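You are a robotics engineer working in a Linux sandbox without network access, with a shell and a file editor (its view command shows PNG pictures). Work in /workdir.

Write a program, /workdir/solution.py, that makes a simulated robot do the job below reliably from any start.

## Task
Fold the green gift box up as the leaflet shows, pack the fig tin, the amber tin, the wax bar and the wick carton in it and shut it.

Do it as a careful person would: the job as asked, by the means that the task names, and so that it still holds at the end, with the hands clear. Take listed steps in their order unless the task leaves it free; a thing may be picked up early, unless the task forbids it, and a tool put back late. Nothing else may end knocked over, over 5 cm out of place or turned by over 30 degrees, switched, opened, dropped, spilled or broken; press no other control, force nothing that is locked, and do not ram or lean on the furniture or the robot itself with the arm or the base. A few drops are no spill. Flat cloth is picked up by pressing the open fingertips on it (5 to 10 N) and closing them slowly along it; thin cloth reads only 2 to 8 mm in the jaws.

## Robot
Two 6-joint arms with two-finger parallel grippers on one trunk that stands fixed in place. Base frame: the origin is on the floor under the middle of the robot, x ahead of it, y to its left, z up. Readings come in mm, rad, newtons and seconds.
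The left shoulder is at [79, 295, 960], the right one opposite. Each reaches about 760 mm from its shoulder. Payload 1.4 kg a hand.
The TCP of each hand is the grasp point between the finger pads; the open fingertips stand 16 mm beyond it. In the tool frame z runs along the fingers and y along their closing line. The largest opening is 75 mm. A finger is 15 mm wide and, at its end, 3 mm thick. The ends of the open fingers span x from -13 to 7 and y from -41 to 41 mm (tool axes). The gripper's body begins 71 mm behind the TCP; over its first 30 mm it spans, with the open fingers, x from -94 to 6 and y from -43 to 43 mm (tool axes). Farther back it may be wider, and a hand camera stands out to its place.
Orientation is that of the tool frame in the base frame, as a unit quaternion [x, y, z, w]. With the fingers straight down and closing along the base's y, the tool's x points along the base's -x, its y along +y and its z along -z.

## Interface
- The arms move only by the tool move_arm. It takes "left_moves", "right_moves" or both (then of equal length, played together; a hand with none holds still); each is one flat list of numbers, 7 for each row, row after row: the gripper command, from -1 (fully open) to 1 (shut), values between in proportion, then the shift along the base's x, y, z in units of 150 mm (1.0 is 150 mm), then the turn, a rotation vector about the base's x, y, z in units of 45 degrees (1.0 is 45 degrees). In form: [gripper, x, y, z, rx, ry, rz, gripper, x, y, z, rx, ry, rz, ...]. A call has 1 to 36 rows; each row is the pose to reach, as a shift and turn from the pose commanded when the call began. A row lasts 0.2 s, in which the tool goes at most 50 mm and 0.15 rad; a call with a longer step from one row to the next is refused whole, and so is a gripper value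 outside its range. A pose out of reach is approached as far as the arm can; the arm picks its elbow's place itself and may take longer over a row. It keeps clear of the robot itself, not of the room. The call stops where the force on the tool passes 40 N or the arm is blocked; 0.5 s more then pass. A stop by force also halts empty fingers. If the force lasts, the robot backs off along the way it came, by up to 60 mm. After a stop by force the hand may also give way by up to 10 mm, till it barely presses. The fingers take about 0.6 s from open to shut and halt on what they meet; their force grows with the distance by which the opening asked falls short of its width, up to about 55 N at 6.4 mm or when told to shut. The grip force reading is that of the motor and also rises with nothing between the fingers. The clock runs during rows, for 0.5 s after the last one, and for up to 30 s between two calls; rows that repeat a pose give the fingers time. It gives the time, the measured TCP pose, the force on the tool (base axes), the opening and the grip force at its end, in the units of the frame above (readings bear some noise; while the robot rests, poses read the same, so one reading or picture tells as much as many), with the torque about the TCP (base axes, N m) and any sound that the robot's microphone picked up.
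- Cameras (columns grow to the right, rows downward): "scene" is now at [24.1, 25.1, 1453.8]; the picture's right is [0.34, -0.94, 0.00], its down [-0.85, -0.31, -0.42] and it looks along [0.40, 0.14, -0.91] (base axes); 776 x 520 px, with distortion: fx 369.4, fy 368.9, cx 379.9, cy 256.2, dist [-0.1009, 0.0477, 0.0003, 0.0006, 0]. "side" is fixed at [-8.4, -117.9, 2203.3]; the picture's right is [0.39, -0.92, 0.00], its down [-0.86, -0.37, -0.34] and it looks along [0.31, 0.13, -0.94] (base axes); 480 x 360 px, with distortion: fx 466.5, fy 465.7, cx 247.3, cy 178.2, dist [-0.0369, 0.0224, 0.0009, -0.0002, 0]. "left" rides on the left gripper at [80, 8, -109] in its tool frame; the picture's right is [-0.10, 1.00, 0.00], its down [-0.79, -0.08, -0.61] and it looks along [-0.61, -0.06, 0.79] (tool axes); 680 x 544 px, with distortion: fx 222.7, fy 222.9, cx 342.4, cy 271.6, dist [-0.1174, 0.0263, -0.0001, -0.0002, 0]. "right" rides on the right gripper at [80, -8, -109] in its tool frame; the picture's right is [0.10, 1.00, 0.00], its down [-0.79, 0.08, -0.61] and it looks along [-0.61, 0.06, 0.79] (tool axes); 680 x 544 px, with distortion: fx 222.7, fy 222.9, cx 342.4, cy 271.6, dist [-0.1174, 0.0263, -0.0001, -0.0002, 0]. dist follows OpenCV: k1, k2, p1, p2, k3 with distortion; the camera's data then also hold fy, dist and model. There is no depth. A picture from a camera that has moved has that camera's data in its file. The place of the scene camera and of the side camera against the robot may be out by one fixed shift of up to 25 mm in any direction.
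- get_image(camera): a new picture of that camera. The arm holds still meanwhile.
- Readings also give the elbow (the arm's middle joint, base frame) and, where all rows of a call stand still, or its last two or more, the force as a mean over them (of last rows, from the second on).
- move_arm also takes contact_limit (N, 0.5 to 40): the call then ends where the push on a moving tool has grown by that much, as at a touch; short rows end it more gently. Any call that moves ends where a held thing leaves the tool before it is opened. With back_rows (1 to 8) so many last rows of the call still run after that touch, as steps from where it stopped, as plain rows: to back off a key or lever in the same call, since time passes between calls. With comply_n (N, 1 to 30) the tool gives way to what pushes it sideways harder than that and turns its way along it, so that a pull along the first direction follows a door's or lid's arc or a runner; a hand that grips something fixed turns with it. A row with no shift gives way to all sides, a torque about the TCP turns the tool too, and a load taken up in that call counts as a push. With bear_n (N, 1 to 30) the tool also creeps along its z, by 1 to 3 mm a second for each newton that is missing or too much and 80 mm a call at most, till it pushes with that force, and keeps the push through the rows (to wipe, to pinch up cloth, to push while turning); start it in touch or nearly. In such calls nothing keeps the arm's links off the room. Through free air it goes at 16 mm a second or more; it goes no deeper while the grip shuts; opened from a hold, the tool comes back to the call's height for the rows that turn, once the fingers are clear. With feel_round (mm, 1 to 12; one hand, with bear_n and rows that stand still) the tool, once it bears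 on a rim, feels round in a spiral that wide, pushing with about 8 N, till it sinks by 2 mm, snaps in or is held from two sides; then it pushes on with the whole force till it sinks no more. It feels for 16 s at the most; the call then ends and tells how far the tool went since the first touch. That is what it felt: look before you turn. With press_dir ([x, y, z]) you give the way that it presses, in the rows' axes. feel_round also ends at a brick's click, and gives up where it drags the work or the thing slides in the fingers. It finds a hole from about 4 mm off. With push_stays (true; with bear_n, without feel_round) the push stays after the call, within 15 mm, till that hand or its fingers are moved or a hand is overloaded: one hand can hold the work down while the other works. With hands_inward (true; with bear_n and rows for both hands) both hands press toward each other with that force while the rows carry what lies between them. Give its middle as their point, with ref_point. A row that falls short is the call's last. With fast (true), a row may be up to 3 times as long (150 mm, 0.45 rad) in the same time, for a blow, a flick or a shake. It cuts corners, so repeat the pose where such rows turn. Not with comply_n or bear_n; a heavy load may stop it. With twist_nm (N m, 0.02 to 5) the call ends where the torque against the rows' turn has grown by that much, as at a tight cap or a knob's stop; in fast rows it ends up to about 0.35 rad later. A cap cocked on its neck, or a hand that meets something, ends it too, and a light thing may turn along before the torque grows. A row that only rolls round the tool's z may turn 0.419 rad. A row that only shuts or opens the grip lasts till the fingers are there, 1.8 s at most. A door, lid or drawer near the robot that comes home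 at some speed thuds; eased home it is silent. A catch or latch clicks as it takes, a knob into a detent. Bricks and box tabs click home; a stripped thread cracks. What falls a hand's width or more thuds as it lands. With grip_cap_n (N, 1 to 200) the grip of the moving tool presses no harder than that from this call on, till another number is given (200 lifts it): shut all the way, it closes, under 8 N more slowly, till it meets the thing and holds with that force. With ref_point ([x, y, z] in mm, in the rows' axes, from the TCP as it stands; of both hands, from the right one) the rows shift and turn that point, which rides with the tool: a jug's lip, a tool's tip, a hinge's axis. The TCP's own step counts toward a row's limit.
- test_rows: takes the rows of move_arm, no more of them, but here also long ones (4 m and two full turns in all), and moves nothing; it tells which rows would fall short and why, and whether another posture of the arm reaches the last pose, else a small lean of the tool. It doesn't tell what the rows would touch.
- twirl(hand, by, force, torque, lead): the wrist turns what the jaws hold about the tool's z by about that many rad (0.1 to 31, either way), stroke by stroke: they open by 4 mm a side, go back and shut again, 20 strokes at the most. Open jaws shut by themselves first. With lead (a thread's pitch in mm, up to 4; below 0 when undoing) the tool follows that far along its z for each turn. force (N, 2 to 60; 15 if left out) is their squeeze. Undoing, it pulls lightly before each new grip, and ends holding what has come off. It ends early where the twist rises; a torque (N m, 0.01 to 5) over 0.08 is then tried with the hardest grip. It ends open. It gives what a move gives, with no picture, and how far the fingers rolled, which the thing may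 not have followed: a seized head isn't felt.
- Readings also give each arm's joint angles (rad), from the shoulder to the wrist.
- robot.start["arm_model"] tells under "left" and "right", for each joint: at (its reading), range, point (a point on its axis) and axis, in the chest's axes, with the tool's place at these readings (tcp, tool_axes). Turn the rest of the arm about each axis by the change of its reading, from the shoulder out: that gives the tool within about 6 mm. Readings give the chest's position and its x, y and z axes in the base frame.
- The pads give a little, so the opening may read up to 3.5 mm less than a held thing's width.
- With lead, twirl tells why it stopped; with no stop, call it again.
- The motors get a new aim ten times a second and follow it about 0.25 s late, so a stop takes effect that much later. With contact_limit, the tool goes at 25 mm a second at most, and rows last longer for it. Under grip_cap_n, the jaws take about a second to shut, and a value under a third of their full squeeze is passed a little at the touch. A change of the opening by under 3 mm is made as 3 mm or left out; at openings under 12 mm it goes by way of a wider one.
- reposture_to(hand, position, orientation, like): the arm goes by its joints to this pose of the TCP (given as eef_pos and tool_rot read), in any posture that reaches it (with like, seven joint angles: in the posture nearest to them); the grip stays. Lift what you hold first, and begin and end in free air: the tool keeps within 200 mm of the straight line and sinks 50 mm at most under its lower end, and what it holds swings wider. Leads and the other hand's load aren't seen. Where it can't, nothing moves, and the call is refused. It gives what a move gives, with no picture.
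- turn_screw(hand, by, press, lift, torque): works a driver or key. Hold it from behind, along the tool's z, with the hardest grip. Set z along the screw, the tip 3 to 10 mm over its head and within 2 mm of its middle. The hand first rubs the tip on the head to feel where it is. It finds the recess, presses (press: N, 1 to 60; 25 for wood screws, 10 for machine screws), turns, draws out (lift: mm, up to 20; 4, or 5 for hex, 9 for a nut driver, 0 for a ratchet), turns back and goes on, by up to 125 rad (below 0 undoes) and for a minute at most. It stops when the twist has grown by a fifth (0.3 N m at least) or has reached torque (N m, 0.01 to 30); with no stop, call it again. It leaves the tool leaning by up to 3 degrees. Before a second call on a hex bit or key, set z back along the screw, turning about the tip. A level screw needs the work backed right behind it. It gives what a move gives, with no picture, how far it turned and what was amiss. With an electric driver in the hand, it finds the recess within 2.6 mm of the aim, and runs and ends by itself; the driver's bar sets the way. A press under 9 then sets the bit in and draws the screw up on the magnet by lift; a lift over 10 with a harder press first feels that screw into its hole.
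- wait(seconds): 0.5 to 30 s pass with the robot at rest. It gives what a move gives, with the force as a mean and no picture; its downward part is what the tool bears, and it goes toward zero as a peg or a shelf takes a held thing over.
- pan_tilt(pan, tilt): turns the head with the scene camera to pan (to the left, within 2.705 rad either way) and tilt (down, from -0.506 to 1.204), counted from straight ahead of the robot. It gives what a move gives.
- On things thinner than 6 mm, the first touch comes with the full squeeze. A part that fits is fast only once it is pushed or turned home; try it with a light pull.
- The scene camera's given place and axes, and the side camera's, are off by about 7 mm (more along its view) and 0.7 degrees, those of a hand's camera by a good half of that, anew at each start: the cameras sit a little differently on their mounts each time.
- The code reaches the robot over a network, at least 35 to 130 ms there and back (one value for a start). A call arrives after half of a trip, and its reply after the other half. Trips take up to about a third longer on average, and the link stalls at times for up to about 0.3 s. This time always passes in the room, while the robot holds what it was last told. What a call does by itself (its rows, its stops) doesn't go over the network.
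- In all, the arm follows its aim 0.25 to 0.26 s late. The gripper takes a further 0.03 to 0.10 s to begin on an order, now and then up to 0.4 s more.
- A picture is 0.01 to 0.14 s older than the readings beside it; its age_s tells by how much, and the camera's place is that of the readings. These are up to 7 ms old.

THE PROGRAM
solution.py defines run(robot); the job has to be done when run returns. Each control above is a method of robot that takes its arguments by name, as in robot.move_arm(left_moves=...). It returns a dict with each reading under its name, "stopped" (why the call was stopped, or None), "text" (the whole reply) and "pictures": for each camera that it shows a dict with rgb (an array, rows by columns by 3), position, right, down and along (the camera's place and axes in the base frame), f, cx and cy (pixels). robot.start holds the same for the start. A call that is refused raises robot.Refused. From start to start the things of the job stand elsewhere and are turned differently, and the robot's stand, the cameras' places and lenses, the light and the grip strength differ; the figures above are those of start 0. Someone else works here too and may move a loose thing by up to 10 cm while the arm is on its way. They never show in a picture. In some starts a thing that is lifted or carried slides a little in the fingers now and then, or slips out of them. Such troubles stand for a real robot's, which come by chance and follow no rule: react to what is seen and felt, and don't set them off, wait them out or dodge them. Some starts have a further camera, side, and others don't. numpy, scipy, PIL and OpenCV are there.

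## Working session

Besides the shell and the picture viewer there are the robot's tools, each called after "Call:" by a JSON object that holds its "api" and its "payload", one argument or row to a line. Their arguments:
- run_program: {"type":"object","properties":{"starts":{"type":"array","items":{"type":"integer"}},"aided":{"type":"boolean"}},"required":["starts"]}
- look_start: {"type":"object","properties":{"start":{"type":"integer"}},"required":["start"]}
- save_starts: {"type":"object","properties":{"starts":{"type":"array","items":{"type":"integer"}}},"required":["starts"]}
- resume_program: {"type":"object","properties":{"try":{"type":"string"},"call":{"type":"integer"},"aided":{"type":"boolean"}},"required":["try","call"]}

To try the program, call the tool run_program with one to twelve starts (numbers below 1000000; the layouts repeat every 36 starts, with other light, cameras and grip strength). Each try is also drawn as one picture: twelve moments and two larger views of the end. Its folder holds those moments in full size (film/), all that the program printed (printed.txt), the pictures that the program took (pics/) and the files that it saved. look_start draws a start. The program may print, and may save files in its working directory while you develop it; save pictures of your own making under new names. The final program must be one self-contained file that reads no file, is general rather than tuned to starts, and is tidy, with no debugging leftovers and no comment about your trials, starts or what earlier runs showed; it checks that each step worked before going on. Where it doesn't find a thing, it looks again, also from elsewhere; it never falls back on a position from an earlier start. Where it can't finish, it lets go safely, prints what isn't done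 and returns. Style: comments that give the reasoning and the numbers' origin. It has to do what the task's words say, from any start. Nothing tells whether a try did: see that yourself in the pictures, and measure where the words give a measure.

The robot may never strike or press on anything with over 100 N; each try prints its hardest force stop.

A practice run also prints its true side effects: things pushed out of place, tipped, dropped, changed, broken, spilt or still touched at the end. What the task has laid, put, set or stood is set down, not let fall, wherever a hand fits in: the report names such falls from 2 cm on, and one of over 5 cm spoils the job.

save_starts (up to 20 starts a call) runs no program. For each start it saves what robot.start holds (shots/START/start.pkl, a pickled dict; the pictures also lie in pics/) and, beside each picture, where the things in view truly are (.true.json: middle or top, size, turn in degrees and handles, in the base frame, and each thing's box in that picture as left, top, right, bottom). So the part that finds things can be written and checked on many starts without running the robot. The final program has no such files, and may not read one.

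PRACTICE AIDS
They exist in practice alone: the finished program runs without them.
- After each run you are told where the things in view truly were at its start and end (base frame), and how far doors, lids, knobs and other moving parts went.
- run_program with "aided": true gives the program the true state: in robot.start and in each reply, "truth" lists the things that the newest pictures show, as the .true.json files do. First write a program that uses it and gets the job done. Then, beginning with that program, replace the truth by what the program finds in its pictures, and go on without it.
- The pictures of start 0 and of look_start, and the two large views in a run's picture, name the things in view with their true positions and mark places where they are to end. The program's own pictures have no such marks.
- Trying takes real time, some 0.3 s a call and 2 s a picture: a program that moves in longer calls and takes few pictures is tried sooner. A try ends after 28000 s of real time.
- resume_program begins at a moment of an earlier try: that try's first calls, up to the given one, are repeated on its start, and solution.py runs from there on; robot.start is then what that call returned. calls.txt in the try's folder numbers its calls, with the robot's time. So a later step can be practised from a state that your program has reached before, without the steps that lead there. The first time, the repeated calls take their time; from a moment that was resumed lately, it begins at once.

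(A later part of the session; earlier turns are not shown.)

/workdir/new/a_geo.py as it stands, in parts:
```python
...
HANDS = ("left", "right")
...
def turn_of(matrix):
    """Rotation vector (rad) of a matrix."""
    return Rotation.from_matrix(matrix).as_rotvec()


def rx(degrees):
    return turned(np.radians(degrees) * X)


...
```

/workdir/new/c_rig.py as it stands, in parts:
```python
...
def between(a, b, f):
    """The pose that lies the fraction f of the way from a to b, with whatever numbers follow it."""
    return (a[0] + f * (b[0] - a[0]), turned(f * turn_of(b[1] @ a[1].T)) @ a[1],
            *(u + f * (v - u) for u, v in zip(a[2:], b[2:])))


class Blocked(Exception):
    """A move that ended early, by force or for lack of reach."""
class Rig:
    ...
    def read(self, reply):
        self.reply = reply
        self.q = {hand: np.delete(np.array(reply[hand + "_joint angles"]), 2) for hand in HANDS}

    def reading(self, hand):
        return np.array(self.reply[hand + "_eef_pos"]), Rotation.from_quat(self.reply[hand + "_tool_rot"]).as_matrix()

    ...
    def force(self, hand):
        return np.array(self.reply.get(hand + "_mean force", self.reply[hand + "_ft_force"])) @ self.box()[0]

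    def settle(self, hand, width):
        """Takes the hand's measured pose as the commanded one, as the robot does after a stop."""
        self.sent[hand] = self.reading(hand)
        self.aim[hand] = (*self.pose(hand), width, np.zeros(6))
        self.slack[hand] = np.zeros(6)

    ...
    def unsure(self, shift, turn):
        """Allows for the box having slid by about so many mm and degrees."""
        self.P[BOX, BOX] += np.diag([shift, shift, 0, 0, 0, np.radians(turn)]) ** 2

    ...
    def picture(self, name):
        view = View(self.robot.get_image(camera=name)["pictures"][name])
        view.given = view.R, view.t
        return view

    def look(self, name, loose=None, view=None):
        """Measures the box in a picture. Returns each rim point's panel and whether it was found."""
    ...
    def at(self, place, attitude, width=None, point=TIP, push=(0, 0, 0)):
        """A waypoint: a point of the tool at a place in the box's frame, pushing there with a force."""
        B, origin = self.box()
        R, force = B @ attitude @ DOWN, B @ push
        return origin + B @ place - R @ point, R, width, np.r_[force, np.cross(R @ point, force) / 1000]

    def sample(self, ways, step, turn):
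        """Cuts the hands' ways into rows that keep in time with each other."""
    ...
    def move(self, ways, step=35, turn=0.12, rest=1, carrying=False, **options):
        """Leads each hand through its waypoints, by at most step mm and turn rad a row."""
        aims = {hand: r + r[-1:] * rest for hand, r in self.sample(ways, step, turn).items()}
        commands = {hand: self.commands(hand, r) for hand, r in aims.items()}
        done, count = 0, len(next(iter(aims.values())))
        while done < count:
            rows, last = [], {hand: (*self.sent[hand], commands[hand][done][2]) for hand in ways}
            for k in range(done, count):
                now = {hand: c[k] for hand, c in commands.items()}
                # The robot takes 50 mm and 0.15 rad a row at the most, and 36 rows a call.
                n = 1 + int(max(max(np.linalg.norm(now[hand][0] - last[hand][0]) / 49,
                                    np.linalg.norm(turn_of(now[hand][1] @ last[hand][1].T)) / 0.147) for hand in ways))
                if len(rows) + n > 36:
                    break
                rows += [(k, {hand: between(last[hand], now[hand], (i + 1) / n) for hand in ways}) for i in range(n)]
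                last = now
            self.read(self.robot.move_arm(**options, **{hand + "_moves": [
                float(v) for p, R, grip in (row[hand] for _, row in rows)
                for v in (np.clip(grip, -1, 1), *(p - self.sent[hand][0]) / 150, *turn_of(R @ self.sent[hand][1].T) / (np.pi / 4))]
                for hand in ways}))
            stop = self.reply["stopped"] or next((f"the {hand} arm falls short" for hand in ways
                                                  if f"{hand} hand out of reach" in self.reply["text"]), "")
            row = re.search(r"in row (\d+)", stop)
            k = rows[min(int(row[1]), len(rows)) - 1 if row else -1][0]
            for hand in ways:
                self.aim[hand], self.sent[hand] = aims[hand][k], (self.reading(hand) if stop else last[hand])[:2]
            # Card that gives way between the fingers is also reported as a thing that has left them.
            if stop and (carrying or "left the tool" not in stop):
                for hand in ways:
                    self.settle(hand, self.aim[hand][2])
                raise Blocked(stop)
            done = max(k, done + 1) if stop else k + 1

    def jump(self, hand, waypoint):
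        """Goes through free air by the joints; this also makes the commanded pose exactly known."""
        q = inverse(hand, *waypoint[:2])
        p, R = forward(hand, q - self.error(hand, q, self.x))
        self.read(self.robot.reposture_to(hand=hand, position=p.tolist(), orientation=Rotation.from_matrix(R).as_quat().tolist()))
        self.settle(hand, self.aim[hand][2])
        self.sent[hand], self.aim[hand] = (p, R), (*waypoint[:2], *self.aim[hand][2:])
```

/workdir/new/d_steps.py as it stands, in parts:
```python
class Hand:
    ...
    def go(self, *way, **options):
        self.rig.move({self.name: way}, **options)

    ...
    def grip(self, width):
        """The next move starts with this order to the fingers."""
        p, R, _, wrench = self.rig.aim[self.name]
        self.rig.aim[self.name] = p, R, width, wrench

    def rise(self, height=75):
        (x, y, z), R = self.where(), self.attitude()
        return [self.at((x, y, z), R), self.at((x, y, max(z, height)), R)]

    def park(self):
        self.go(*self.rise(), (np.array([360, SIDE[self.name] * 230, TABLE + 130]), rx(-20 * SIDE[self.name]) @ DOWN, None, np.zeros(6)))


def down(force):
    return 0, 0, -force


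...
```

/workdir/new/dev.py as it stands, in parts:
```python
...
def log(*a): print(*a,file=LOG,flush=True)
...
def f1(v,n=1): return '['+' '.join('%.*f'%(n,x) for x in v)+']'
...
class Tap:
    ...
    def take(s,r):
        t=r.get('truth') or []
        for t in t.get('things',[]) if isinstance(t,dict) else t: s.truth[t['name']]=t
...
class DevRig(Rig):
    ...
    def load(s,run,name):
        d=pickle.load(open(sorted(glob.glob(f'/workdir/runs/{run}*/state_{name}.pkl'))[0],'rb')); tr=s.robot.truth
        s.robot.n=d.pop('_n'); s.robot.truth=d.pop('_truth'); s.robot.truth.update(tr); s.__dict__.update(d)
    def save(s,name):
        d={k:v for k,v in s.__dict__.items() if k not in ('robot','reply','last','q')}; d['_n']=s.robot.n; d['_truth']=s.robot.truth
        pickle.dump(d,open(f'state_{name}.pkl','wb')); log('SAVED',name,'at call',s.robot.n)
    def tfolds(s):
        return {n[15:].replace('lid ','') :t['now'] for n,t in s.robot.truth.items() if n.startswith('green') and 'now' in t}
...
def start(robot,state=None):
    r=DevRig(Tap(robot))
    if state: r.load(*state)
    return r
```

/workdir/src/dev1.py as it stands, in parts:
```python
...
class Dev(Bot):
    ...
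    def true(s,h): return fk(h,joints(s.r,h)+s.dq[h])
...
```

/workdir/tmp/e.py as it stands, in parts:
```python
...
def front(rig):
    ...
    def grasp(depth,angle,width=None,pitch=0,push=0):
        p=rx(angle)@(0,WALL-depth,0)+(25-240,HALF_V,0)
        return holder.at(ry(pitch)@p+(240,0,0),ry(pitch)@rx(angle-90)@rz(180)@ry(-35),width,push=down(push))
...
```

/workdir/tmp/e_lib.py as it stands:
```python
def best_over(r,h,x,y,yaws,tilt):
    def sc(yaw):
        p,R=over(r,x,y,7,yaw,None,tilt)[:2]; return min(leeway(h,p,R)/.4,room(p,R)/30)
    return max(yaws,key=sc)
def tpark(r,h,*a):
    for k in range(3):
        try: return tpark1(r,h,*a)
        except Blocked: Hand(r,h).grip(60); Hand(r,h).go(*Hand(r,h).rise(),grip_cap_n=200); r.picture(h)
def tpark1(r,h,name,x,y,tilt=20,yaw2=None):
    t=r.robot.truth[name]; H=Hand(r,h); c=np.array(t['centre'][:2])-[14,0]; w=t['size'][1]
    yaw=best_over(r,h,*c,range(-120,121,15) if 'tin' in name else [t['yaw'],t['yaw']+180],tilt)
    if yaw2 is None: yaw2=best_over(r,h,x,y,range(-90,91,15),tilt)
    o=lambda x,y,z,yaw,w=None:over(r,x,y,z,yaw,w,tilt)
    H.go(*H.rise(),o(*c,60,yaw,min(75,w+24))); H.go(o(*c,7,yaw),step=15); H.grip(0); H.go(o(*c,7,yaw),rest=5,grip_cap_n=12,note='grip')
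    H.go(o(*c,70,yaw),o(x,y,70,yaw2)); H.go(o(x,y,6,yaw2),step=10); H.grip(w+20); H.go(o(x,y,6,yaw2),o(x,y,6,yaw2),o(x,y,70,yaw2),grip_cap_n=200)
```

```bash
cd /workdir/new; cat dev.py tmp/e_lib.py tmp/e_front.py; tail -n 30 tmp/e.py
```

```text
import pickle, glob
LOG=open('log.txt','w')
def log(*a): print(*a,file=LOG,flush=True)
np.set_printoptions(linewidth=200,formatter={'float':lambda x:'%.0f'%x})
def f1(v,n=1): return '['+' '.join('%.*f'%(n,x) for x in v)+']'
def short(n): return ''.join(w[0] for w in n.split())
LONG={short(n):n for n in FOLDS}; LONG.update(lf='flap',llw='left wing',rlw='right wing')
def draw(view,folds,sc=1):
    im=cv2.resize(np.clip(view.rgb*min(2.2,150/np.percentile(view.rgb,75)),0,255).astype(np.uint8),None,fx=sc,fy=sc,interpolation=cv2.INTER_CUBIC)
    for n,(Rn,tn) in frames(folds).items():
        poly=PANELS[n][3]; pts=np.vstack([np.linspace(a,b,8) for a,b in zip(poly,np.roll(poly,-1,0))])
        uv=np.clip((view.project(np.c_[pts,0*pts[:,0]]@Rn.T+tn)+.5)*sc-.5,-5000,5000)
        cv2.polylines(im,[(uv*16).astype(np.int32)],True,(255,0,255),1,cv2.LINE_AA,4)
    return im
class Tap:
    def __init__(s,robot): s.r=robot; s.start=robot.start; s.Refused=robot.Refused; s.truth={}; s.n=0; s.take(robot.start)
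    def take(s,r):
        t=r.get('truth') or []
        for t in t.get('things',[]) if isinstance(t,dict) else t: s.truth[t['name']]=t
    def __getattr__(s,k):
        def f(**kw):
            r=getattr(s.r,k)(**kw); s.n+=1; s.take(r); return r
        return f
class DevRig(Rig):
    quiet=False; cheat=False
    def load(s,run,name):
        d=pickle.load(open(sorted(glob.glob(f'/workdir/runs/{run}*/state_{name}.pkl'))[0],'rb')); tr=s.robot.truth
        s.robot.n=d.pop('_n'); s.robot.truth=d.pop('_truth'); s.robot.truth.update(tr); s.__dict__.update(d)
    def save(s,name):
        d={k:v for k,v in s.__dict__.items() if k not in ('robot','reply','last','q')}; d['_n']=s.robot.n; d['_truth']=s.robot.truth
        pickle.dump(d,open(f'state_{name}.pkl','wb')); log('SAVED',name,'at call',s.robot.n)
    def tfolds(s):
        return {n[15:].replace('lid ','') :t['now'] for n,t in s.robot.truth.items() if n.startswith('green') and 'now' in t}
    def angles(s):
        now={short(n):a for n,a in s.tfolds().items()}; old=s.__dict__.setdefault('told',{}); b=s.robot.truth.get('green gift box')
        out=['%s=%.0f'%(n,a) for n,a in sorted(now.items()) if abs(a-old.get(n,0))>1.4]; old.update({n:a for n,a in now.items() if abs(a-old.get(n,0))>1.4})
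        if b:
            c=np.r_[b['centre'],wrap(b['yaw']+90),b['tilt']]
            if np.abs(c-old.get('box',0)).max()>1.1: out.append('BOX'+str(c)); old['box']=c
        return ' '.join(out)
    def tbox(s):
        b=s.robot.truth.get('green gift box')
        if not b: return ''
        B,o=s.box(); return 'box %s %.1f off %s %.1f%s'%(o[:2],np.degrees(s.x[35]),f1(o+.75*Z-b['centre']),wrap(np.degrees(s.x[35])-b['yaw']-90),' tilt %s'%b['tilt'] if b['tilt'] else '')
    def look(s,name,loose=None,view=None):
        if s.cheat: s.folds.update(s.tfolds())
        p0=s.where(name) if name in HANDS else 0
        fit=Rig.look(s,name,loose,view); v,f=s.last
        pickle.dump((name,v.R,v.t,s.folds,s.tfolds(),s.q,s.x,s.robot.truth.get('green gift box')),open('look_%03d.pkl'%s.robot.n,'wb'))
        tf=s.tfolds()
        log('   look',s.robot.n,name,'FAILED' if fit is None else '','%d/%d'%(f[5].sum(),len(f[5])) if f else '','moved '+f1(s.where(name)-p0) if name in HANDS else '',s.tbox(),
            ' '.join('%s=%.0f~%.0f(%.0f)'%(short(n),f[2][n],f[3][n],tf.get(n,np.nan)) for n in loose or ()) if f else '')
        return fit
    def move(s,ways,note='',pt=TIP,**kw):
        B,o=s.box(); rows=s.sample(ways,kw.get('step',30),kw.get('turn',.11))
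        for h in rows:
            m=min(leeway(h,*r[:2]) for r in rows[h])
            if m<0.04: log('LIMIT',h,round(m,2))
        try: Rig.move(s,ways,**kw)
        finally:
            r=s.reply
            extra=[l[:170].replace('hand out of reach, approached as far as the arm can','SHORT') for l in r['text'].split('\n') if not l.startswith(('t:','left_','right_','chest','head','left joints','right joints'))]
            for h in rows:
                p,R=rows[h][-1][:2]
                if not s.quiet or extra or note: log(s.robot.n,note,h[0],(p+R@pt-o)@B,'is',s.where(h,pt),'F',s.force(h),'w%.1f g%.0f'%(s.opening(h),r[h+'_grip_force']),extra or '',s.angles())
def start(robot,state=None):
    r=DevRig(Tap(robot))
    if state: r.load(*state)
    return rcat: tmp/e_lib.py: No such file or directory
cat: tmp/e_front.py: No such file or directory
tail: cannot open 'tmp/e.py' for reading: No such file or directory
```

```bash
cd /workdir; ls -la . tmp; cat mk.sh L D; cat tmp/e_lib.py tmp/e_front.py; tail -n 12 tmp/e.py
```

```text
.:
total 96
drwxr-xr-x  9 agent agent  4096 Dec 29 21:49 .
drwxr-xr-x 22 root  root   4096 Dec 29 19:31 ..
-rwxr-xr-x  1 agent agent   867 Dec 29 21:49 D
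-rwxr-xr-x  1 agent agent    81 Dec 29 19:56 L
-rw-r--r--  1 agent agent   113 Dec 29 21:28 mk.sh
drwxr-xr-x  2 agent agent  4096 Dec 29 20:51 new
drwxr-xr-x  2 agent agent  4096 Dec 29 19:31 pics
drwxr-xr-x 40 agent agent  4096 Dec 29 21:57 runs
drwxr-xr-x 38 agent agent  4096 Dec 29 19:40 shots
-rw-r--r--  1 agent agent 46411 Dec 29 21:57 solution.py
drwxr-xr-x  2 agent agent  4096 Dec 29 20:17 src
drwxr-xr-x  3 agent agent  4096 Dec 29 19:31 start0
drwxr-xr-x  2 agent agent  4096 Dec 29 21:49 tmp

tmp:
total 15552
drwxr-xr-x 2 agent agent    4096 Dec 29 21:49 .
drwxr-xr-x 9 agent agent    4096 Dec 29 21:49 ..
-rw-r--r-- 1 agent agent 1813567 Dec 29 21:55 a.png
-rw-r--r-- 1 agent agent     814 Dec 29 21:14 an.py
-rw-r--r-- 1 agent agent 2428368 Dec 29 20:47 b.png
-rw-r--r-- 1 agent agent    5166 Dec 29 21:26 d_old.py
-rw-r--r-- 1 agent agent    1231 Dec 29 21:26 dry.py
-rw-r--r-- 1 agent agent    2507 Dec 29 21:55 e.py
-rw-r--r-- 1 agent agent    2368 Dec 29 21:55 e_front.py
-rw-r--r-- 1 agent agent     983 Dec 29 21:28 e_lib.py
-rw-r--r-- 1 agent agent    2766 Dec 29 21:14 e_park.py
-rw-r--r-- 1 agent agent    1212 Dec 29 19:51 fcal.py
-rw-r--r-- 1 agent agent    1549 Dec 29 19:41 geo.py
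-rw-r--r-- 1 agent agent    1884 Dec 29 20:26 guard.py
-rw-r--r-- 1 agent agent     776 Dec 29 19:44 kin0.py
-rw-r--r-- 1 agent agent     669 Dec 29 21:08 lay.py
-rw-r--r-- 1 agent agent     713 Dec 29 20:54 lib.py
-rw-r--r-- 1 agent agent       0 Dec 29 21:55 log.txt
-rw-r--r-- 1 agent agent    1003 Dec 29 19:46 m.py
-rw-r--r-- 1 agent agent     502 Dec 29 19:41 mont.py
-rw-r--r-- 1 agent agent 3945378 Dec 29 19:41 mont0.png
-rw-r--r-- 1 agent agent 3822510 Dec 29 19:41 mont1.png
-rw-r--r-- 1 agent agent 3805687 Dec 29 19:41 mont2.png
-rw-r--r-- 1 agent agent    2353 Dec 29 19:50 outline.py
-rw-r--r-- 1 agent agent     948 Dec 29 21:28 t1.py
-rw-r--r-- 1 agent agent   15361 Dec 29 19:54 true.pkl
cd /workdir/new; cat a_geo.py b_vis.py c_rig.py d_*.py dev.py ../tmp/e_lib.py ../tmp/e.py > /workdir/solution.py
#!/bin/sh
d=$(ls -d /workdir/runs/${1}* | tail -1); cut -c1-${2:-200} $d/log.txt
#!/usr/bin/env python3
exec(open("/workdir/tmp/dry.py").read())
class D2(Dry):
    def move(s,ways,**k):
        m,rm=s.m,s.rm; s.m,s.rm=9,999; Dry.move(s,ways,**k)
        if s.m<.1 or s.rm<5: print('move',s.k,'leeway %.2f'%s.m,s.worst,'room %.0f'%s.rm)
        s.m,s.rm=min(m,s.m),min(rm,s.rm)
    def tfolds(s): return {}
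    def angles(s): return ''
    def opening(s,h): return s.aim[h][2]
    def force(s,h): return np.zeros(3)
def start(robot,state):
    global RIG
    RIG=r=D2(0,0,0); d=pickle.load(open(sorted(glob.glob(f'/workdir/runs/{state[0]}*/state_{state[1]}.pkl'))[0],'rb'))
    r.x,r.aim,r.folds=d['x'],d['aim'],d['folds']; r.robot=type('o',(),{'truth':d['_truth']}); return r
def log(*a): pass
exec(open('tmp/e_lib.py').read()); exec(open('tmp/e.py').read())
try: run(None)
finally: print('dry: moves',RIG.k,'leeway %.2f room %.0f'%(RIG.m,RIG.rm))
def best_over(r,h,x,y,yaws,tilt):
    def sc(yaw):
        p,R=over(r,x,y,7,yaw,None,tilt)[:2]; return min(leeway(h,p,R)/.4,room(p,R)/30)
    return max(yaws,key=sc)
def tpark(r,h,*a):
    for k in range(3):
        try: return tpark1(r,h,*a)
        except Blocked: Hand(r,h).grip(60); Hand(r,h).go(*Hand(r,h).rise(),grip_cap_n=200); r.picture(h)
def tpark1(r,h,name,x,y,tilt=20,yaw2=None):
    t=r.robot.truth[name]; H=Hand(r,h); c=np.array(t['centre'][:2])-[14,0]; w=t['size'][1]
    yaw=best_over(r,h,*c,range(-120,121,15) if 'tin' in name else [t['yaw'],t['yaw']+180],tilt)
    if yaw2 is None: yaw2=best_over(r,h,x,y,range(-90,91,15),tilt)
    o=lambda x,y,z,yaw,w=None:over(r,x,y,z,yaw,w,tilt)
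    H.go(*H.rise(),o(*c,60,yaw,min(75,w+24))); H.go(o(*c,7,yaw),step=15); H.grip(0); H.go(o(*c,7,yaw),rest=5,grip_cap_n=12,note='grip')
    H.go(o(*c,70,yaw),o(x,y,70,yaw2)); H.go(o(x,y,6,yaw2),step=10); H.grip(w+20); H.go(o(x,y,6,yaw2),o(x,y,6,yaw2),o(x,y,70,yaw2),grip_cap_n=200)
def ray(a): return rx(a)@Y
def front(rig):
    hand,holder=Hand(rig,'left',90,(-60,HALF_U)),Hand(rig,'right')
    R=rx(-38); face=(1.5,-4.5,6); length=100.3
    def arc(angle, radius, point, normal=0, radial=0):
        return hand.at(radius*ray(angle), R, 0, point, rx(angle) @ (0, -radial, normal))
    def grasp(depth,angle,width=None,pitch=0,push=0):
        p=rx(angle)@(0,WALL-depth,0)+(25-240,HALF_V,0)
        return holder.at(ry(pitch)@p+(240,0,0),ry(pitch)@rx(angle-90)@rz(180)@ry(-35),width,push=down(push))
    def at(phi,tilt,gap,d=28,force=4):
        p=CARD/2*Z+WALL*ray(91)+5.9*ray(90+min(phi,90))+d*ray(90+phi)+2*ray(phi)
        width=(gap-p[1])/ruler(tilt)[0]
        return hand.at(p,rx(-tilt),width,(1.5,-width/2,16),-force*ray(phi))
    a=rig.folds['right side']
    holder.go(*holder.rise(),grasp(-35,a,40)); holder.look(); holder.go(grasp(28,a),step=15); holder.grip(0); holder.go(grasp(28,a),rest=3)
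    holder.go(grasp(28,94))
    hand.go(*hand.rise(), hand.at((0, length + 15, 75), R, 0), hand.at((0, length + 15, 25), R))
    hand.go(hand.at((0, length + 11, 7), R), step=15)
    hand.look()
    holder.go(grasp(28,94,pitch=6),step=10); rig.picture('left')
    hand.go(hand.at((0, length-12, 4), R), step=8)
    rig.move({'right':[grasp(28,94),grasp(28,94,push=12)],'left':[arc(22,92,face),arc(26,90,face,2,2)]},step=8)
    hand.go(*(arc(a, r, face, 2, 2) for a,r in ((30,75),(30,49))), step=8)
    hand.go(*(arc(a, 49, face, 4, 2) for a in (40,48,56)), step=8)
    hand.go(*(arc(a, 38, (1.5,-3,16), 4) for a in (65,75,85,91)), step=8,rest=3); hand.rig.picture('left'); rig.save('up')
    hand.go(hand.at((0,4,60),rx(-45),0),at(0,45,25),at(20,45,22),at(40,45,18),step=10)
    hand.go(at(60,45,15),at(80,42,12),step=10); hand.rig.picture('left')
    hand.go(at(95,40,9),at(110,36,5),step=10); hand.rig.picture('left')
    hand.go(at(125,32,3),at(140,24,2),step=10); hand.rig.picture('left')
    hand.go(at(155,14,2,force=0),at(168,6,2,force=0),step=10); hand.rig.picture('left')
    hand.grip(0); hand.go(hand.at((0,-3,16),rx(-3),0),rest=4,grip_cap_n=25); hand.rig.picture('left')
    hand.grip(40); hand.go(hand.at((0,-3,16),rx(-3)),rest=3,grip_cap_n=200); hand.go(*hand.rise(90)); hand.rig.picture('left')
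    hand.park(); holder.go(grasp(28,90)); holder.grip(40); holder.go(grasp(28,90),grasp(28,90),grasp(-35,90),step=15); holder.park()
    hand.go(*(arc(a, 38, (1.5,-3,16), 4) for a in (65,75,85,91)), step=8,rest=3); hand.rig.picture('left'); rig.save('up')
    hand.go(hand.at((0,4,60),rx(-45),0),at(0,45,25),at(20,45,22),at(40,45,18),step=10)
    hand.go(at(60,45,15),at(80,42,12),step=10); hand.rig.picture('left')
    hand.go(at(95,40,9),at(110,36,5),step=10); hand.rig.picture('left')
    hand.go(at(125,32,3),at(140,24,2),step=10); hand.rig.picture('left')
    hand.go(at(155,14,2,force=0),at(168,6,2,force=0),step=10); hand.rig.picture('left')
    hand.grip(0); hand.go(hand.at((0,-3,16),rx(-3),0),rest=4,grip_cap_n=25); hand.rig.picture('left')
    hand.grip(40); hand.go(hand.at((0,-3,16),rx(-3)),rest=3,grip_cap_n=200); hand.go(*hand.rise(90)); hand.rig.picture('left')
    hand.park(); holder.go(grasp(28,90)); holder.grip(40); holder.go(grasp(28,90),grasp(28,90),grasp(-35,90),step=15); holder.park()
def run(robot):
    r=start(robot,('034','w1')); r.cheat=True; r.quiet=False
    front(r); r.unsure(3,2); r.look('scene'); r.save('front')
```

```bash
cd /workdir; ls runs | tail -n 8; ./L 0 220
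```

```text
033_start13
034_start13
035_start13
036_start13
037_start13
038_start13
039_start13
040_start13
173  r [25 -111 80] is [26 -113 78] F [1 0 2] w40.7 g0  BOX[393 23 741 -91 0]
   look 174 right  155/190 moved [0.7 -0.1 -1.2] box [381 24] -90.5 off [-11.9 1.5 -1.5] 0.5 
175  r [25 -92 20] is [30 -96 16] F [0 -1 2] w40.7 g0  
176  r [25 -92 20] is [28 -94 16] F [0 -1 1] w1.5 g58  BOX[390 24 741 -91 0]
177  r [25 -85 21] is [26 -85 21] F [1 -2 2] w1.5 g58  rs=92 BOX[394 26 744 -91 2]
178  l [-181 -60 25] is [-179 -60 24] F [1 0 2] w0.0 g44  
179  l [-177 -60 7] is [-174 -62 5] F [0 1 2] w0.0 g44  
   look 180 left  213/353 moved [-1.5 3.2 -1.2] box [382 24] -90.7 off [-12.3 -1.5 -4.1] 0.3 tilt 2 
181  r [28 -85 43] is [31 -86 41] F [-3 3 -1] w1.5 g58  bw=2 rs=90 BOX[392 22 763 -91 7]
183  l [-154 -60 4] is [-151 -64 1] F [-1 -1 1] w0.0 g43  
184  r [25 -85 21] is [28 -89 14] F [4 -2 13] w1.7 g58  bw=0 fw=23 iw=8 rs=92 wt=10 BOX[394 23 741 -91 0]
184  l [-144 -60 29] is [-140 -63 27] F [-2 1 -1] w0.0 g44  
185  l [-105 -60 14] is [-102 -64 15] F [-2 -0 2] w0.0 g43  fw=43
186  l [-90 -60 30] is [-84 -64 29] F [-1 -1 -3] w0.0 g44  fw=60 iw=5 wt=5
187  l [-67 -60 36] is [-66 -63 33] F [-5 0 -0] w0.0 g44  fw=90 iw=1 wt=1
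SAVED up at call 188
189  l [-64 -60 57] is [-59 -61 55] F [-3 -1 5] w55.3 g1  iw=14 lfe=101 wt=32
190  l [-55 -60 37] is [-50 -61 36] F [-2 -3 4] w63.1 g0  lfe=114 wt=66
192  l [-51 -60 28] is [-49 -61 29] F [-2 -0 4] w47.7 g0  iw=35 lfe=109 wt=70
195  l [-53 -60 23] is [-52 -60 29] F [-2 -4 5] w30.6 g4  iw=84 lfe=101 wt=44
198  l [-59 -60 22] is [-58 -60 24] F [-2 -4 1] w16.0 g2  fw=89 iw=97 lfe=90 wt=66
200  l [-62 -60 16] is [-62 -61 22] F [-2 -2 6] w7.8 g26  iw=110 wt=70 BOX[396 24 741 -90 0]
202  l [-62 -60 16] is [-61 -62 18] F [-1 -2 3] w39.9 g0  iw=93 wt=59
203  l [-61 -62 90] is [-59 -63 88] F [3 2 -3] w39.7 g0  fw=52 iw=58 wt=37
205  l [-200 -26 116] is [-202 -28 115] F [0 -4 -1] w39.7 g0  
206  r [25 -86 21] is [-5 -59 48] F [-2 2 -1] w1.5 g58  bw=2 rs=80 BOX[422 59 768 -89 8]
207  r [25 -86 84] is [-6 -59 113] F [-1 1 -2] w39.5 g0  BOX[422 60 741 -90 0]
208  r [249 -20 116] is [223 9 144] F [-0 -4 -1] w39.5 g0  
   look 209 scene  51/468  box [389 24] -90.8 off [-32.9 -35.7 -1.1] -0.8 
SAVED front at call 209
```

```bash
cd /workdir; ls runs/040_start13 runs/040_start13/pics | head -60; tail -n 40 runs/040_start13/calls.txt | cut -c1-260; cat tmp/m.py tmp/lib.py tmp/dry.py
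```

```text
runs/040_start13:
calls.txt
film
film.png
log.txt
look_174.pkl
look_180.pkl
look_209.pkl
pics
printed.txt
solution.py
state_front.pkl
state_up.pkl

runs/040_start13/pics:
215_scene.json
215_scene.png
217_right.json
217_right.png
223_left.json
223_left.png
225_left.json
225_left.png
232_left.json
232_left.png
235_left.json
235_left.png
237_left.json
237_left.png
240_left.json
240_left.png
243_left.json
243_left.png
245_left.json
245_left.png
248_left.json
248_left.png
254_scene.json
254_scene.png
170 372.4 s get_image
171 376.4 s move_arm
172 376.5 s get_image
173 381.2 s move_arm
174 381.2 s get_image
175 383.1 s move_arm
176 385.0 s move_arm
177 386.6 s move_arm
178 388.7 s move_arm
179 389.9 s move_arm
180 389.9 s get_image
181 391.4 s move_arm
182 391.4 s get_image
183 393.0 s move_arm
184 394.8 s move_arm
185 396.9 s move_arm
186 398.5 s move_arm
187 400.4 s move_arm
188 400.5 s get_image
189 402.9 s move_arm
190 404.2 s move_arm
191 404.2 s get_image
192 405.4 s move_arm
193 405.5 s get_image
194 407.5 s move_arm
195 408.2 s move_arm
196 408.3 s get_image
197 410.1 s move_arm
198 411.0 s move_arm
199 411.0 s get_image
200 412.6 s move_arm
201 412.6 s get_image
202 414.2 s move_arm
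203 415.8 s move_arm
204 415.8 s get_image
205 418.0 s move_arm
206 419.4 s move_arm
207 421.7 s move_arm
208 425.9 s move_arm
209 425.9 s get_image
import sys,cv2,numpy as np,glob
# usage: m.py run cols scale names...   (hand pictures are turned upright)
run=sorted(glob.glob(f'/workdir/runs/{sys.argv[1]}*'))[-1]; cols=int(sys.argv[2]); sc=float(sys.argv[3]); names=sys.argv[4:]
fs=sorted(glob.glob(run+'/pics/*.png'))
if names and names[0].startswith('last'): fs=fs[-int(names[0][4:]):]
elif names: fs=[f for n in names for f in fs if n in f.split('/')[-1]]
else: fs=[f for f in fs if '/000_' not in f]
ims=[]
for f in fs:
    im=cv2.imread(f)
    if 'left' in f or 'right' in f: im=im[::-1,::-1]
    elif 'scene' in f: im=im[:,48:728]
    im=np.clip(im*min(2.0,150/np.percentile(im,75)),0,255).astype(np.uint8)
    im=cv2.resize(im,(int(680*sc),int(544*sc)),interpolation=cv2.INTER_AREA if sc<1 else cv2.INTER_CUBIC)
    cv2.putText(im,f.split('/')[-1][:-4],(4,18),0,0.6,(0,255,255),2); ims.append(im)
while len(ims)%cols: ims.append(ims[0]*0)
cv2.imwrite('/workdir/tmp/a.png',np.vstack([np.hstack(ims[i:i+cols]) for i in range(0,len(ims),cols)]))
import os,sys,json,glob,pickle; sys.path.insert(0,'/workdir/tmp'); os.chdir('/workdir/tmp')
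for _f in ['a_geo','b_vis','c_rig']+sorted(os.path.basename(f)[:-3] for f in glob.glob('/workdir/new/d_*.py'))+['dev']: exec(open(f'/workdir/new/{_f}.py').read())
os.chdir('/workdir'); LOG=sys.stdout
from geo import load,truth,loadpic
def rundir(n): return sorted(glob.glob(f'/workdir/runs/{n}*'))[-1]
def looks(n):
    d=rundir(n); pics=[f for f in sorted(glob.glob(d+'/pics/*.png')) if '/000_' not in f]
    for f,p in zip(sorted(glob.glob(d+'/look_*.pkl')),pics):
        L=pickle.load(open(f,'rb')); assert L[0] in p,(f,p)
        v=View(loadpic(p)); v.given=v.R,v.t; v.R,v.t=L[1:3]
        yield (int(f[-7:-4]),v)+L
exec(open("/workdir/tmp/lib.py").read())
class Dry(Rig):
    """No robot: tells the least joint leeway and room of all rows."""
    def __init__(s,x,y,yaw,**folds):
        s.x=np.zeros(36); s.P=np.eye(36); s.x[BOX]=x,y,0,0,0,np.radians(yaw); s.folds={**dict.fromkeys(FOLDS,13.),**{k.replace('_',' '):v for k,v in folds.items()}}
        s.aim={h:(np.array([360,SIDE[h]*230,870.]),rx(-20*SIDE[h])@DOWN,75,np.zeros(6)) for h in HANDS}; s.clear()
    def clear(s): s.m=9; s.rm=999; s.worst=None; s.k=0
    def pose(s,h,x=None): return s.aim[h][:2]
    def look(s,*a,**k): return True
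    def picture(s,*a): pass
    def save(s,*a): pass
    def move(s,ways,step=30,turn=.11,**k):
        s.k+=1
        for h,rows in s.sample(ways,40,.3).items():
            for p,R,*_ in rows:
                m=leeway(h,p,R)
                if m<s.m:
                    q=inverse(h,p,R); s.m=m; s.worst='%d%s%s'%(s.k,h[0],'x' if q is None else np.minimum(q-JOINT_LOW,JOINT_HIGH-q).argmin()+1)
                s.rm=min(s.rm,room(p,R))
            if rows: s.aim[h]=rows[-1]
def tab(name,f,poses,**folds):
    out=[]
    for p in poses:
        r=Dry(*p,**folds); f(r); out.append('%5.2f/%-3d %-5s'%(r.m,r.rm,r.worst))
    print('%-16s'%name,*out)
```

View /workdir/start0/pics/000_scene.png

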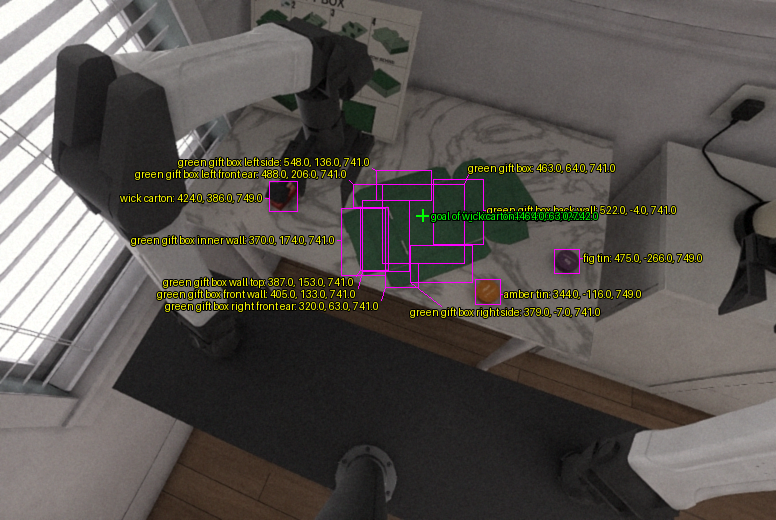

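```bash
cd /workdir; python3 tmp/m.py 040 3 0.8 232 235 237 240 243 245; python3 - <<'E'
import json
d=json.load(open('/workdir/shots/13/pics/000_scene.true.json'))
for t in (d['things'] if isinstance(d,dict) else d): print(json.dumps(t)[:420])
E
```

```text
{"name": "green gift box", "centre": [398.0, -27.0, 741.0], "size": [172.0, 131.0, 2.0], "yaw": -88.0, "tilt": 0, "foot_top_z": [740.0, 742.0], "box": [353, 213, 439, 270]}
{"name": "fig tin", "centre": [269.0, -210.0, 749.0], "size": [49.0, 49.0, 19.0], "yaw": -6.0, "tilt": 0, "foot_top_z": [740.0, 759.0], "box": [475, 289, 502, 316]}
{"name": "green gift box inside", "top": [400.0, -27.0, 742.0], "size": [146.0, 96.0], "yaw": -88.0}
{"name": "amber tin", "centre": [400.0, -235.0, 749.0], "size": [49.0, 49.0, 19.0], "yaw": 120.0, "tilt": 0, "foot_top_z": [740.0, 759.0], "box": [483, 230, 509, 254]}
{"name": "wax bar", "centre": [327.0, 194.0, 749.0], "size": [70.0, 36.0, 18.0], "yaw": -88.0, "tilt": 0, "foot_top_z": [740.0, 758.0], "box": [266, 256, 304, 276]}
{"name": "wick carton", "centre": [246.0, 240.0, 749.0], "size": [88.0, 30.0, 18.0], "yaw": -96.0, "tilt": 0, "foot_top_z": [740.0, 758.0], "box": [231, 291, 280, 316]}
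{"name": "green gift box right side", "centre": [403.0, -138.0, 741.0], "moves": "turns", "axis": [-1.0, -0.04, 0.0], "pivot": [402.0, -113.0, 741.0], "now": -0.0, "shut_open": [90.0, 0.0], "box": [435, 215, 462, 269]}
{"name": "green gift box right front ear", "centre": [311.0, -141.0, 741.0], "handles": [[288.0, -138.0, 741.0]], "moves": "turns", "axis": [-0.04, 1.0, 0.0], "pivot": [340.0, -141.0, 741.0], "now": -0.0, "shut_open": [90.0, 0.0], "box": [440, 268, 463, 298]}
{"name": "green gift box left side", "centre": [394.0, 83.0, 741.0], "moves": "turns", "axis": [1.0, 0.04, 0.0], "pivot": [395.0, 59.0, 741.0], "now": -0.0, "shut_open": [90.0, 0.0], "box": [330, 214, 356, 268]}
{"name": "green gift box left front ear", "centre": [302.0, 80.0, 741.0], "handles": [[280.0, 69.0, 741.0]], "moves": "turns", "axis": [-0.04, 1.0, 0.0], "pivot": [331.0, 82.0, 741.0], "now": -0.0, "shut_open": [90.0, 0.0], "box": [329, 267, 352, 297]}
{"name": "green gift box right back ear", "centre": [492.0, -134.0, 741.0], "handles": [[512.0, -129.0, 741.0]], "moves": "turns", "axis": [0.04, -1.0, 0.0], "pivot": [465.0, -136.0, 741.0], "now": 0.0, "shut_open": [90.0, 0.0], "box": [435, 194, 457, 216]}
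{"name": "green gift box front wall", "centre": [308.0, -31.0, 741.0], "moves": "turns", "axis": [-0.04, 1.0, 0.0], "pivot": [333.0, -30.0, 741.0], "now": -0.0, "shut_open": [90.0, 0.0], "box": [351, 269, 441, 293]}
{"name": "green gift box left back ear", "centre": [483.0, 87.0, 741.0], "handles": [[504.0, 78.0, 741.0]], "moves": "turns", "axis": [0.04, -1.0, 0.0], "pivot": [457.0, 86.0, 741.0], "now": 0.0, "shut_open": [90.0, 0.0], "box": [334, 193, 356, 215]}
{"name": "green gift box wall top", "centre": [281.0, -32.0, 741.0], "moves": "turns", "axis": [-0.04, 1.0, 0.0], "pivot": [284.0, -32.0, 741.0], "now": -0.0, "shut_open": [90.0, 0.0], "box": [354, 292, 439, 295]}
{"name": "green gift box inner wall", "centre": [254.0, -33.0, 741.0], "handles": [[239.0, -33.0, 741.0]], "moves": "turns", "axis": [-0.04, 1.0, 0.0], "pivot": [278.0, -32.0, 741.0], "now": -0.0, "shut_open": [90.0, 0.0], "box": [354, 295, 439, 320]}
{"name": "green gift box back wall", "centre": [488.0, -24.0, 741.0], "moves": "turns", "axis": [0.04, -1.0, 0.0], "pivot": [464.0, -25.0, 741.0], "now": -0.0, "shut_open": [90.0, 0.0], "box": [356, 194, 435, 214]}
```

View /workdir/tmp/a.png

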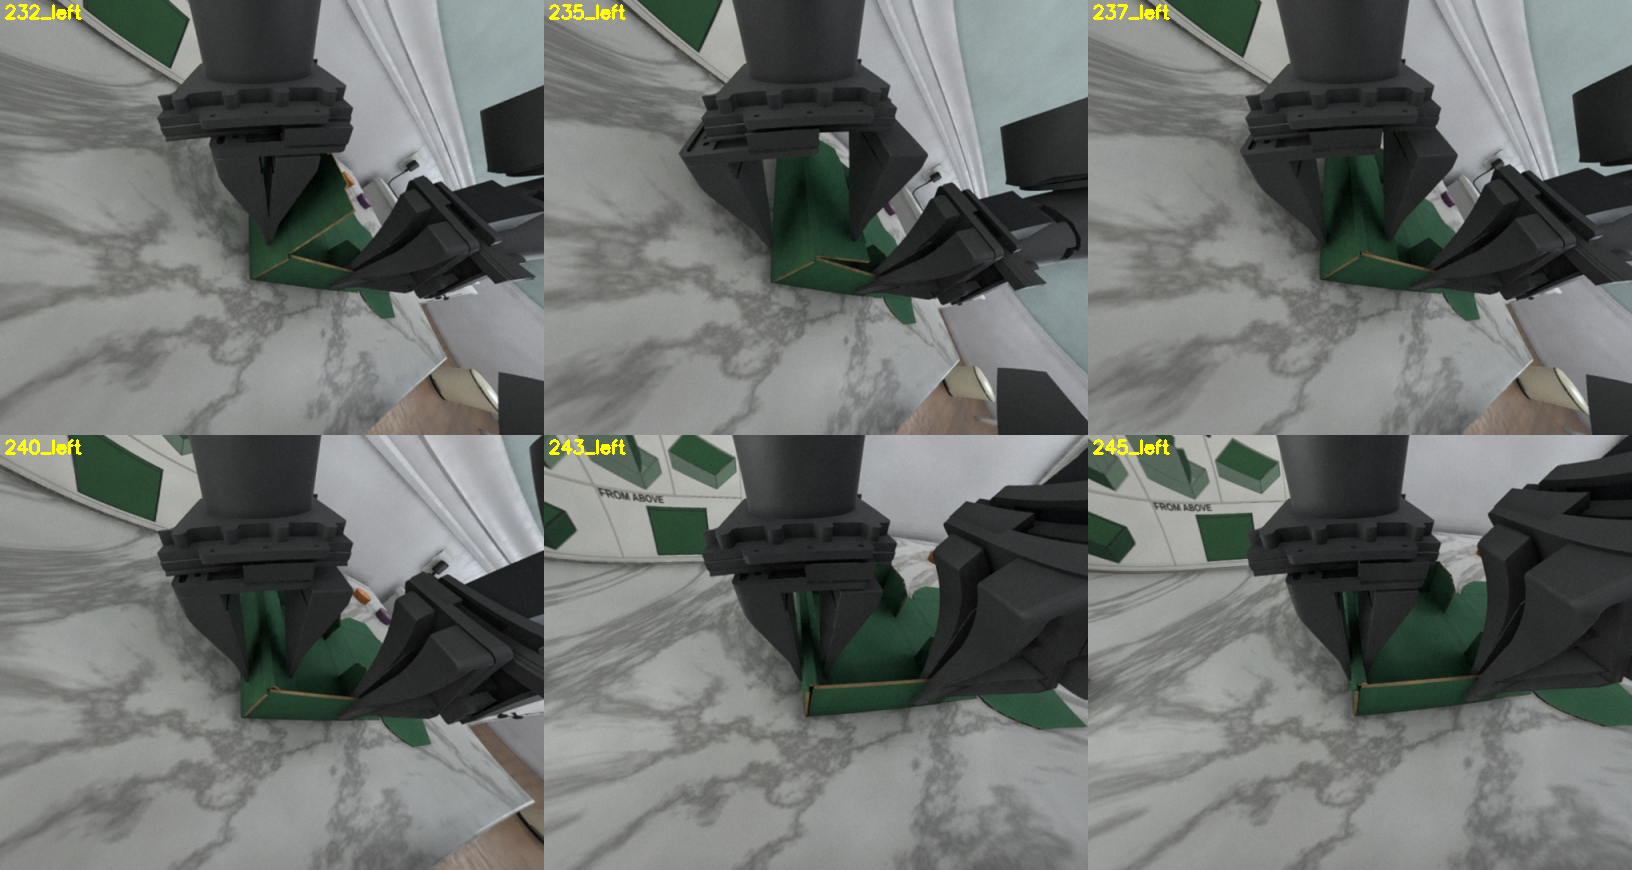

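```bash
cd /workdir; python3 - <<'E'
s=open('new/c_rig.py').read()
old=s[s.index("        aims = {hand: r + r[-1:] * rest"):s.index("    def jump(")]
new='''        aims = {hand: r + r[-1:] * rest for hand, r in self.sample(ways, step, turn).items()}
        commands = {hand: self.commands(hand, r) for hand, r in aims.items()}
        done, count = 0, len(next(iter(aims.values())))
        while done < count:
            rows, last = [], {hand: (*self.sent[hand], commands[hand][done][2]) for hand in aims}
            for k in range(done, count):
                now = {hand: c[k] for hand, c in commands.items()}
                # The robot takes 50 mm and 0.15 rad a row at the most, and 36 rows a call.
                n = 1 + int(max(max(np.linalg.norm(now[hand][0] - last[hand][0]) / 49,
                                    np.linalg.norm(turn_of(now[hand][1] @ last[hand][1].T)) / 0.147) for hand in aims))
                if len(rows) + n > 36:
                    break
                rows += [(k, {hand: between(last[hand], now[hand], (i + 1) / n) for hand in aims}) for i in range(n)]
                last = now
            self.read(self.robot.move_arm(**options, **{hand + "_moves": [
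                float(v) for p, R, grip in (row[hand] for _, row in rows)
                for v in (np.clip(grip, -1, 1), *(p - self.sent[hand][0]) / 150, *turn_of(R @ self.sent[hand][1].T) / (np.pi / 4))]
                for hand in aims}))
            options.pop("grip_cap_n", None)
            stop = self.reply["stopped"] or next((f"the {hand} arm falls short" for hand in aims
                                                  if f"{hand} hand out of reach" in self.reply["text"]), "")
            row = re.search(r"in row (\\d+)", stop)
            k = rows[min(int(row[1]), len(rows)) - 1 if row else -1][0]
            for hand in aims:
                self.aim[hand], self.sent[hand] = aims[hand][k], last[hand][:2]
            if not stop:
                done = k + 1
            elif carrying or "left the tool" not in stop:
                for hand in HANDS:
                    self.settle(hand, self.aim[hand][2])
                raise Blocked(stop)
            else:
                # Card that gives way between the fingers is also reported as a thing that has left them.
                # Any stop takes the push off both hands, so the other one gets its command anew.
                for hand in HANDS:
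                    aims.setdefault(hand, [self.aim[hand]] * count)
                    commands.setdefault(hand, [(*self.sent[hand], 1 - self.aim[hand][2] / 37.5)] * count)
                    self.sent[hand] = self.reading(hand)
                done = max(k, done + 1) if done < count - 1 else done

'''
open('new/c_rig.py','w').write(s.replace(old,new))
s=open('new/dev.py').read()
s=s.replace("""            r=getattr(s.r,k)(**kw); s.n+=1; s.take(r); return r""","""            r=getattr(s.r,k)(**kw); s.n+=1; s.take(r)
            if r.get('stopped'): log('    STOP',s.n,r['stopped'][:110],f1(r['left_ft_force'],0),f1(r['right_ft_force'],0))
            return r""")
open('new/dev.py','w').write(s)
s=open('tmp/e_front.py').read()
a=s.index("    a=rig.folds['right side']"); b=s.index("    hand.go(hand.at((0,4,60)")
s=s[:a]+'''    rig.picture('scene'); log(rig.tfolds())
    hand.go(hand.at((0,4,60),rx(-45),0),at(0,45,25),at(20,45,22),at(40,45,18),step=10)
    hand.go(at(60,45,15),at(80,42,12),step=10)
    hand.go(at(95,40,9),at(110,36,5),step=10); log(rig.force('right'))
    hand.go(at(125,32,3),at(140,24,2),step=10); log(rig.force('right'))
    hand.go(at(155,14,2,force=0),at(168,6,2,force=0),step=10); log(rig.force('right'))
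    hand.grip(0); hand.go(hand.at((0,-3,22),rx(-3),0),rest=4,grip_cap_n=10); log(rig.tfolds())
    for f in (8,16,24): hand.go(hand.at((0,-3,16),rx(-3),0,push=down(f)),rest=3)
    hand.go(hand.at((0,-3,16),rx(-3),0,push=down(24)),rest=3,grip_cap_n=25); log(rig.tfolds())
    hand.go(hand.at((0,-3,12),rx(-3),0))
    hand.grip(40); hand.go(hand.at((0,-3,16),rx(-3)),rest=3,grip_cap_n=200); hand.go(*hand.rise(90)); hand.rig.picture('left')
    hand.park(); holder.go(grasp(28,90)); holder.grip(40); holder.go(grasp(28,90),grasp(28,90),grasp(-35,90),step=15); holder.park()
def run(robot):
    r=start(robot,('040','up')); r.cheat=True; r.quiet=False
    front(r); r.unsure(3,2); r.look('scene'); r.save('front'); log(r.tfolds())
'''
open('tmp/e.py','w').write(s)
E
sh mk.sh
```

```text
(no output)
```

Call:
{"api": "resume_program", "payload": {
  "try": "040_start13",
  "call": 188,
  "aided": true
}}

```text
start 13: the program ran to its end; ended at 431 s after 21 calls; force stops 0; side effects: none; picture: runs/041_start13/film.png
truly, at the start (base frame, mm): green gift box middle [398.0, -27.0, 741.0], turned -88.0 degrees; fig tin middle [269.0, -210.0, 749.0], turned -6.0 degrees; green gift box inside top [400.0, -27.0, 742.0], turned -88.0 degrees; amber tin middle [400.0, -235.0, 749.0], turned 120.0 degrees; wax bar middle [327.0, 194.0, 749.0], turned -88.0 degrees; wick carton middle [246.0, 240.0, 749.0], turned -96.0 degrees; green gift box right side middle [403.0, -138.0, 741.0], turned to -0.0 degrees (shut 90.0, open 0.0); green gift box right front ear middle [311.0, -141.0, 741.0], turned to -0.0 degrees (shut 90.0, open 0.0); green gift box left side middle [394.0, 83.0, 741.0], turned to -0.0 degrees (shut 90.0, open 0.0); green gift box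 left front ear middle [302.0, 80.0, 741.0], turned to -0.0 degrees (shut 90.0, open 0.0); green gift box right back ear middle [492.0, -134.0, 741.0], turned to 0.0 degrees (shut 90.0, open 0.0); green gift box front wall middle [308.0, -31.0, 741.0], turned to -0.0 degrees (shut 90.0, open 0.0); green gift box left back ear middle [483.0, 87.0, 741.0], turned to 0.0 degrees (shut 90.0, open 0.0); green gift box wall top middle [281.0, -32.0, 741.0], turned to -0.0 degrees (shut 90.0, open 0.0); green gift box inner wall middle [254.0, -33.0, 741.0], turned to -0.0 degrees (shut 90.0, open 0.0); green gift box back wall middle [488.0, -24.0, 741.0], turned to -0.0 degrees (shut 90.0, open 0.0)
truly, at the end (base frame, mm): green gift box middle [393.0, 24.0, 741.0], turned 179.0 degrees; fig tin middle [578.0, -306.0, 749.0], turned -156.0 degrees; green gift box inside top [393.0, 23.0, 743.0], turned 179.0 degrees; amber tin middle [639.0, -252.0, 749.0], turned 136.0 degrees; wax bar middle [344.0, 374.0, 749.0], turned 90.0 degrees; wick carton middle [284.0, 451.0, 749.0], turned -106.0 degrees; green gift box lid flap middle [389.0, -233.0, 741.0], turned to 0.0 degrees (shut 90.0, open 0.0); green gift box wall top middle [394.0, 120.0, 782.0], turned to 36.5 degrees (shut 90.0, open 0.0); green gift box lid middle [390.0, -151.0, 741.0], turned to 0.0 degrees (shut 90.0, open 0.0); green gift box inner wall middle [394.0, 98.0, 795.0], turned to 66.4 degrees (shut 90.0, open 0.0); green gift box front wall middle [394.0, 105.0, 760.0], turned to 51.6 degrees (shut 90.0, open 0.0); green gift box right lid wing middle [290.0, -153.0, 741.0], turned to 0.4 degrees (shut 90.0, open 0.0); green gift box right front ear middle [332.0, 88.0, 770.0], turned to 89.4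 degrees (shut 90.0, open 0.0); green gift box left lid wing middle [491.0, -156.0, 741.0], turned to 0.7 degrees (shut 90.0, open 0.0); green gift box left front ear middle [456.0, 87.0, 770.0], turned to 88.1 degrees (shut 90.0, open 0.0); green gift box back wall middle [392.0, -66.0, 741.0], turned to -0.0 degrees (shut 90.0, open 0.0)
truly, parts that move: green gift box right side turns from 90 (shut) to 0 (open) degrees: -0 at the start, -0 to 91.8 on the way, 79.9 at the end; green gift box right front ear turns from 90 (shut) to 0 (open) degrees: -0 at the start, -0 to 90 on the way, 89.4 at the end; green gift box left side turns from 90 (shut) to 0 (open) degrees: -0 at the start, -0 to -0 on the way, -0 at the end; green gift box left front ear turns from 90 (shut) to 0 (open) degrees: -0 at the start, -0 to 113.7 on the way, 88.1 at the end; green gift box right back ear turns from 90 (shut) to 0 (open) degrees: 0 at the start, 0 to 90.7 on the way, 90.6 at the end; green gift box front wall turns from 90 (shut) to 0 (open) degrees: -0 at the start, -0 to 90.5 on the way, 51.6 at the end; green gift box left back ear turns from 90 (shut) to 0 (open) degrees: 0 at the start, 0 to 90.5 on the way, 90.4 at the end; green gift box wall top turns from 90 (shut) to 0 (open) degrees: -0 at the start, -0 to 69.3 on the way, 36.5 at the end
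```

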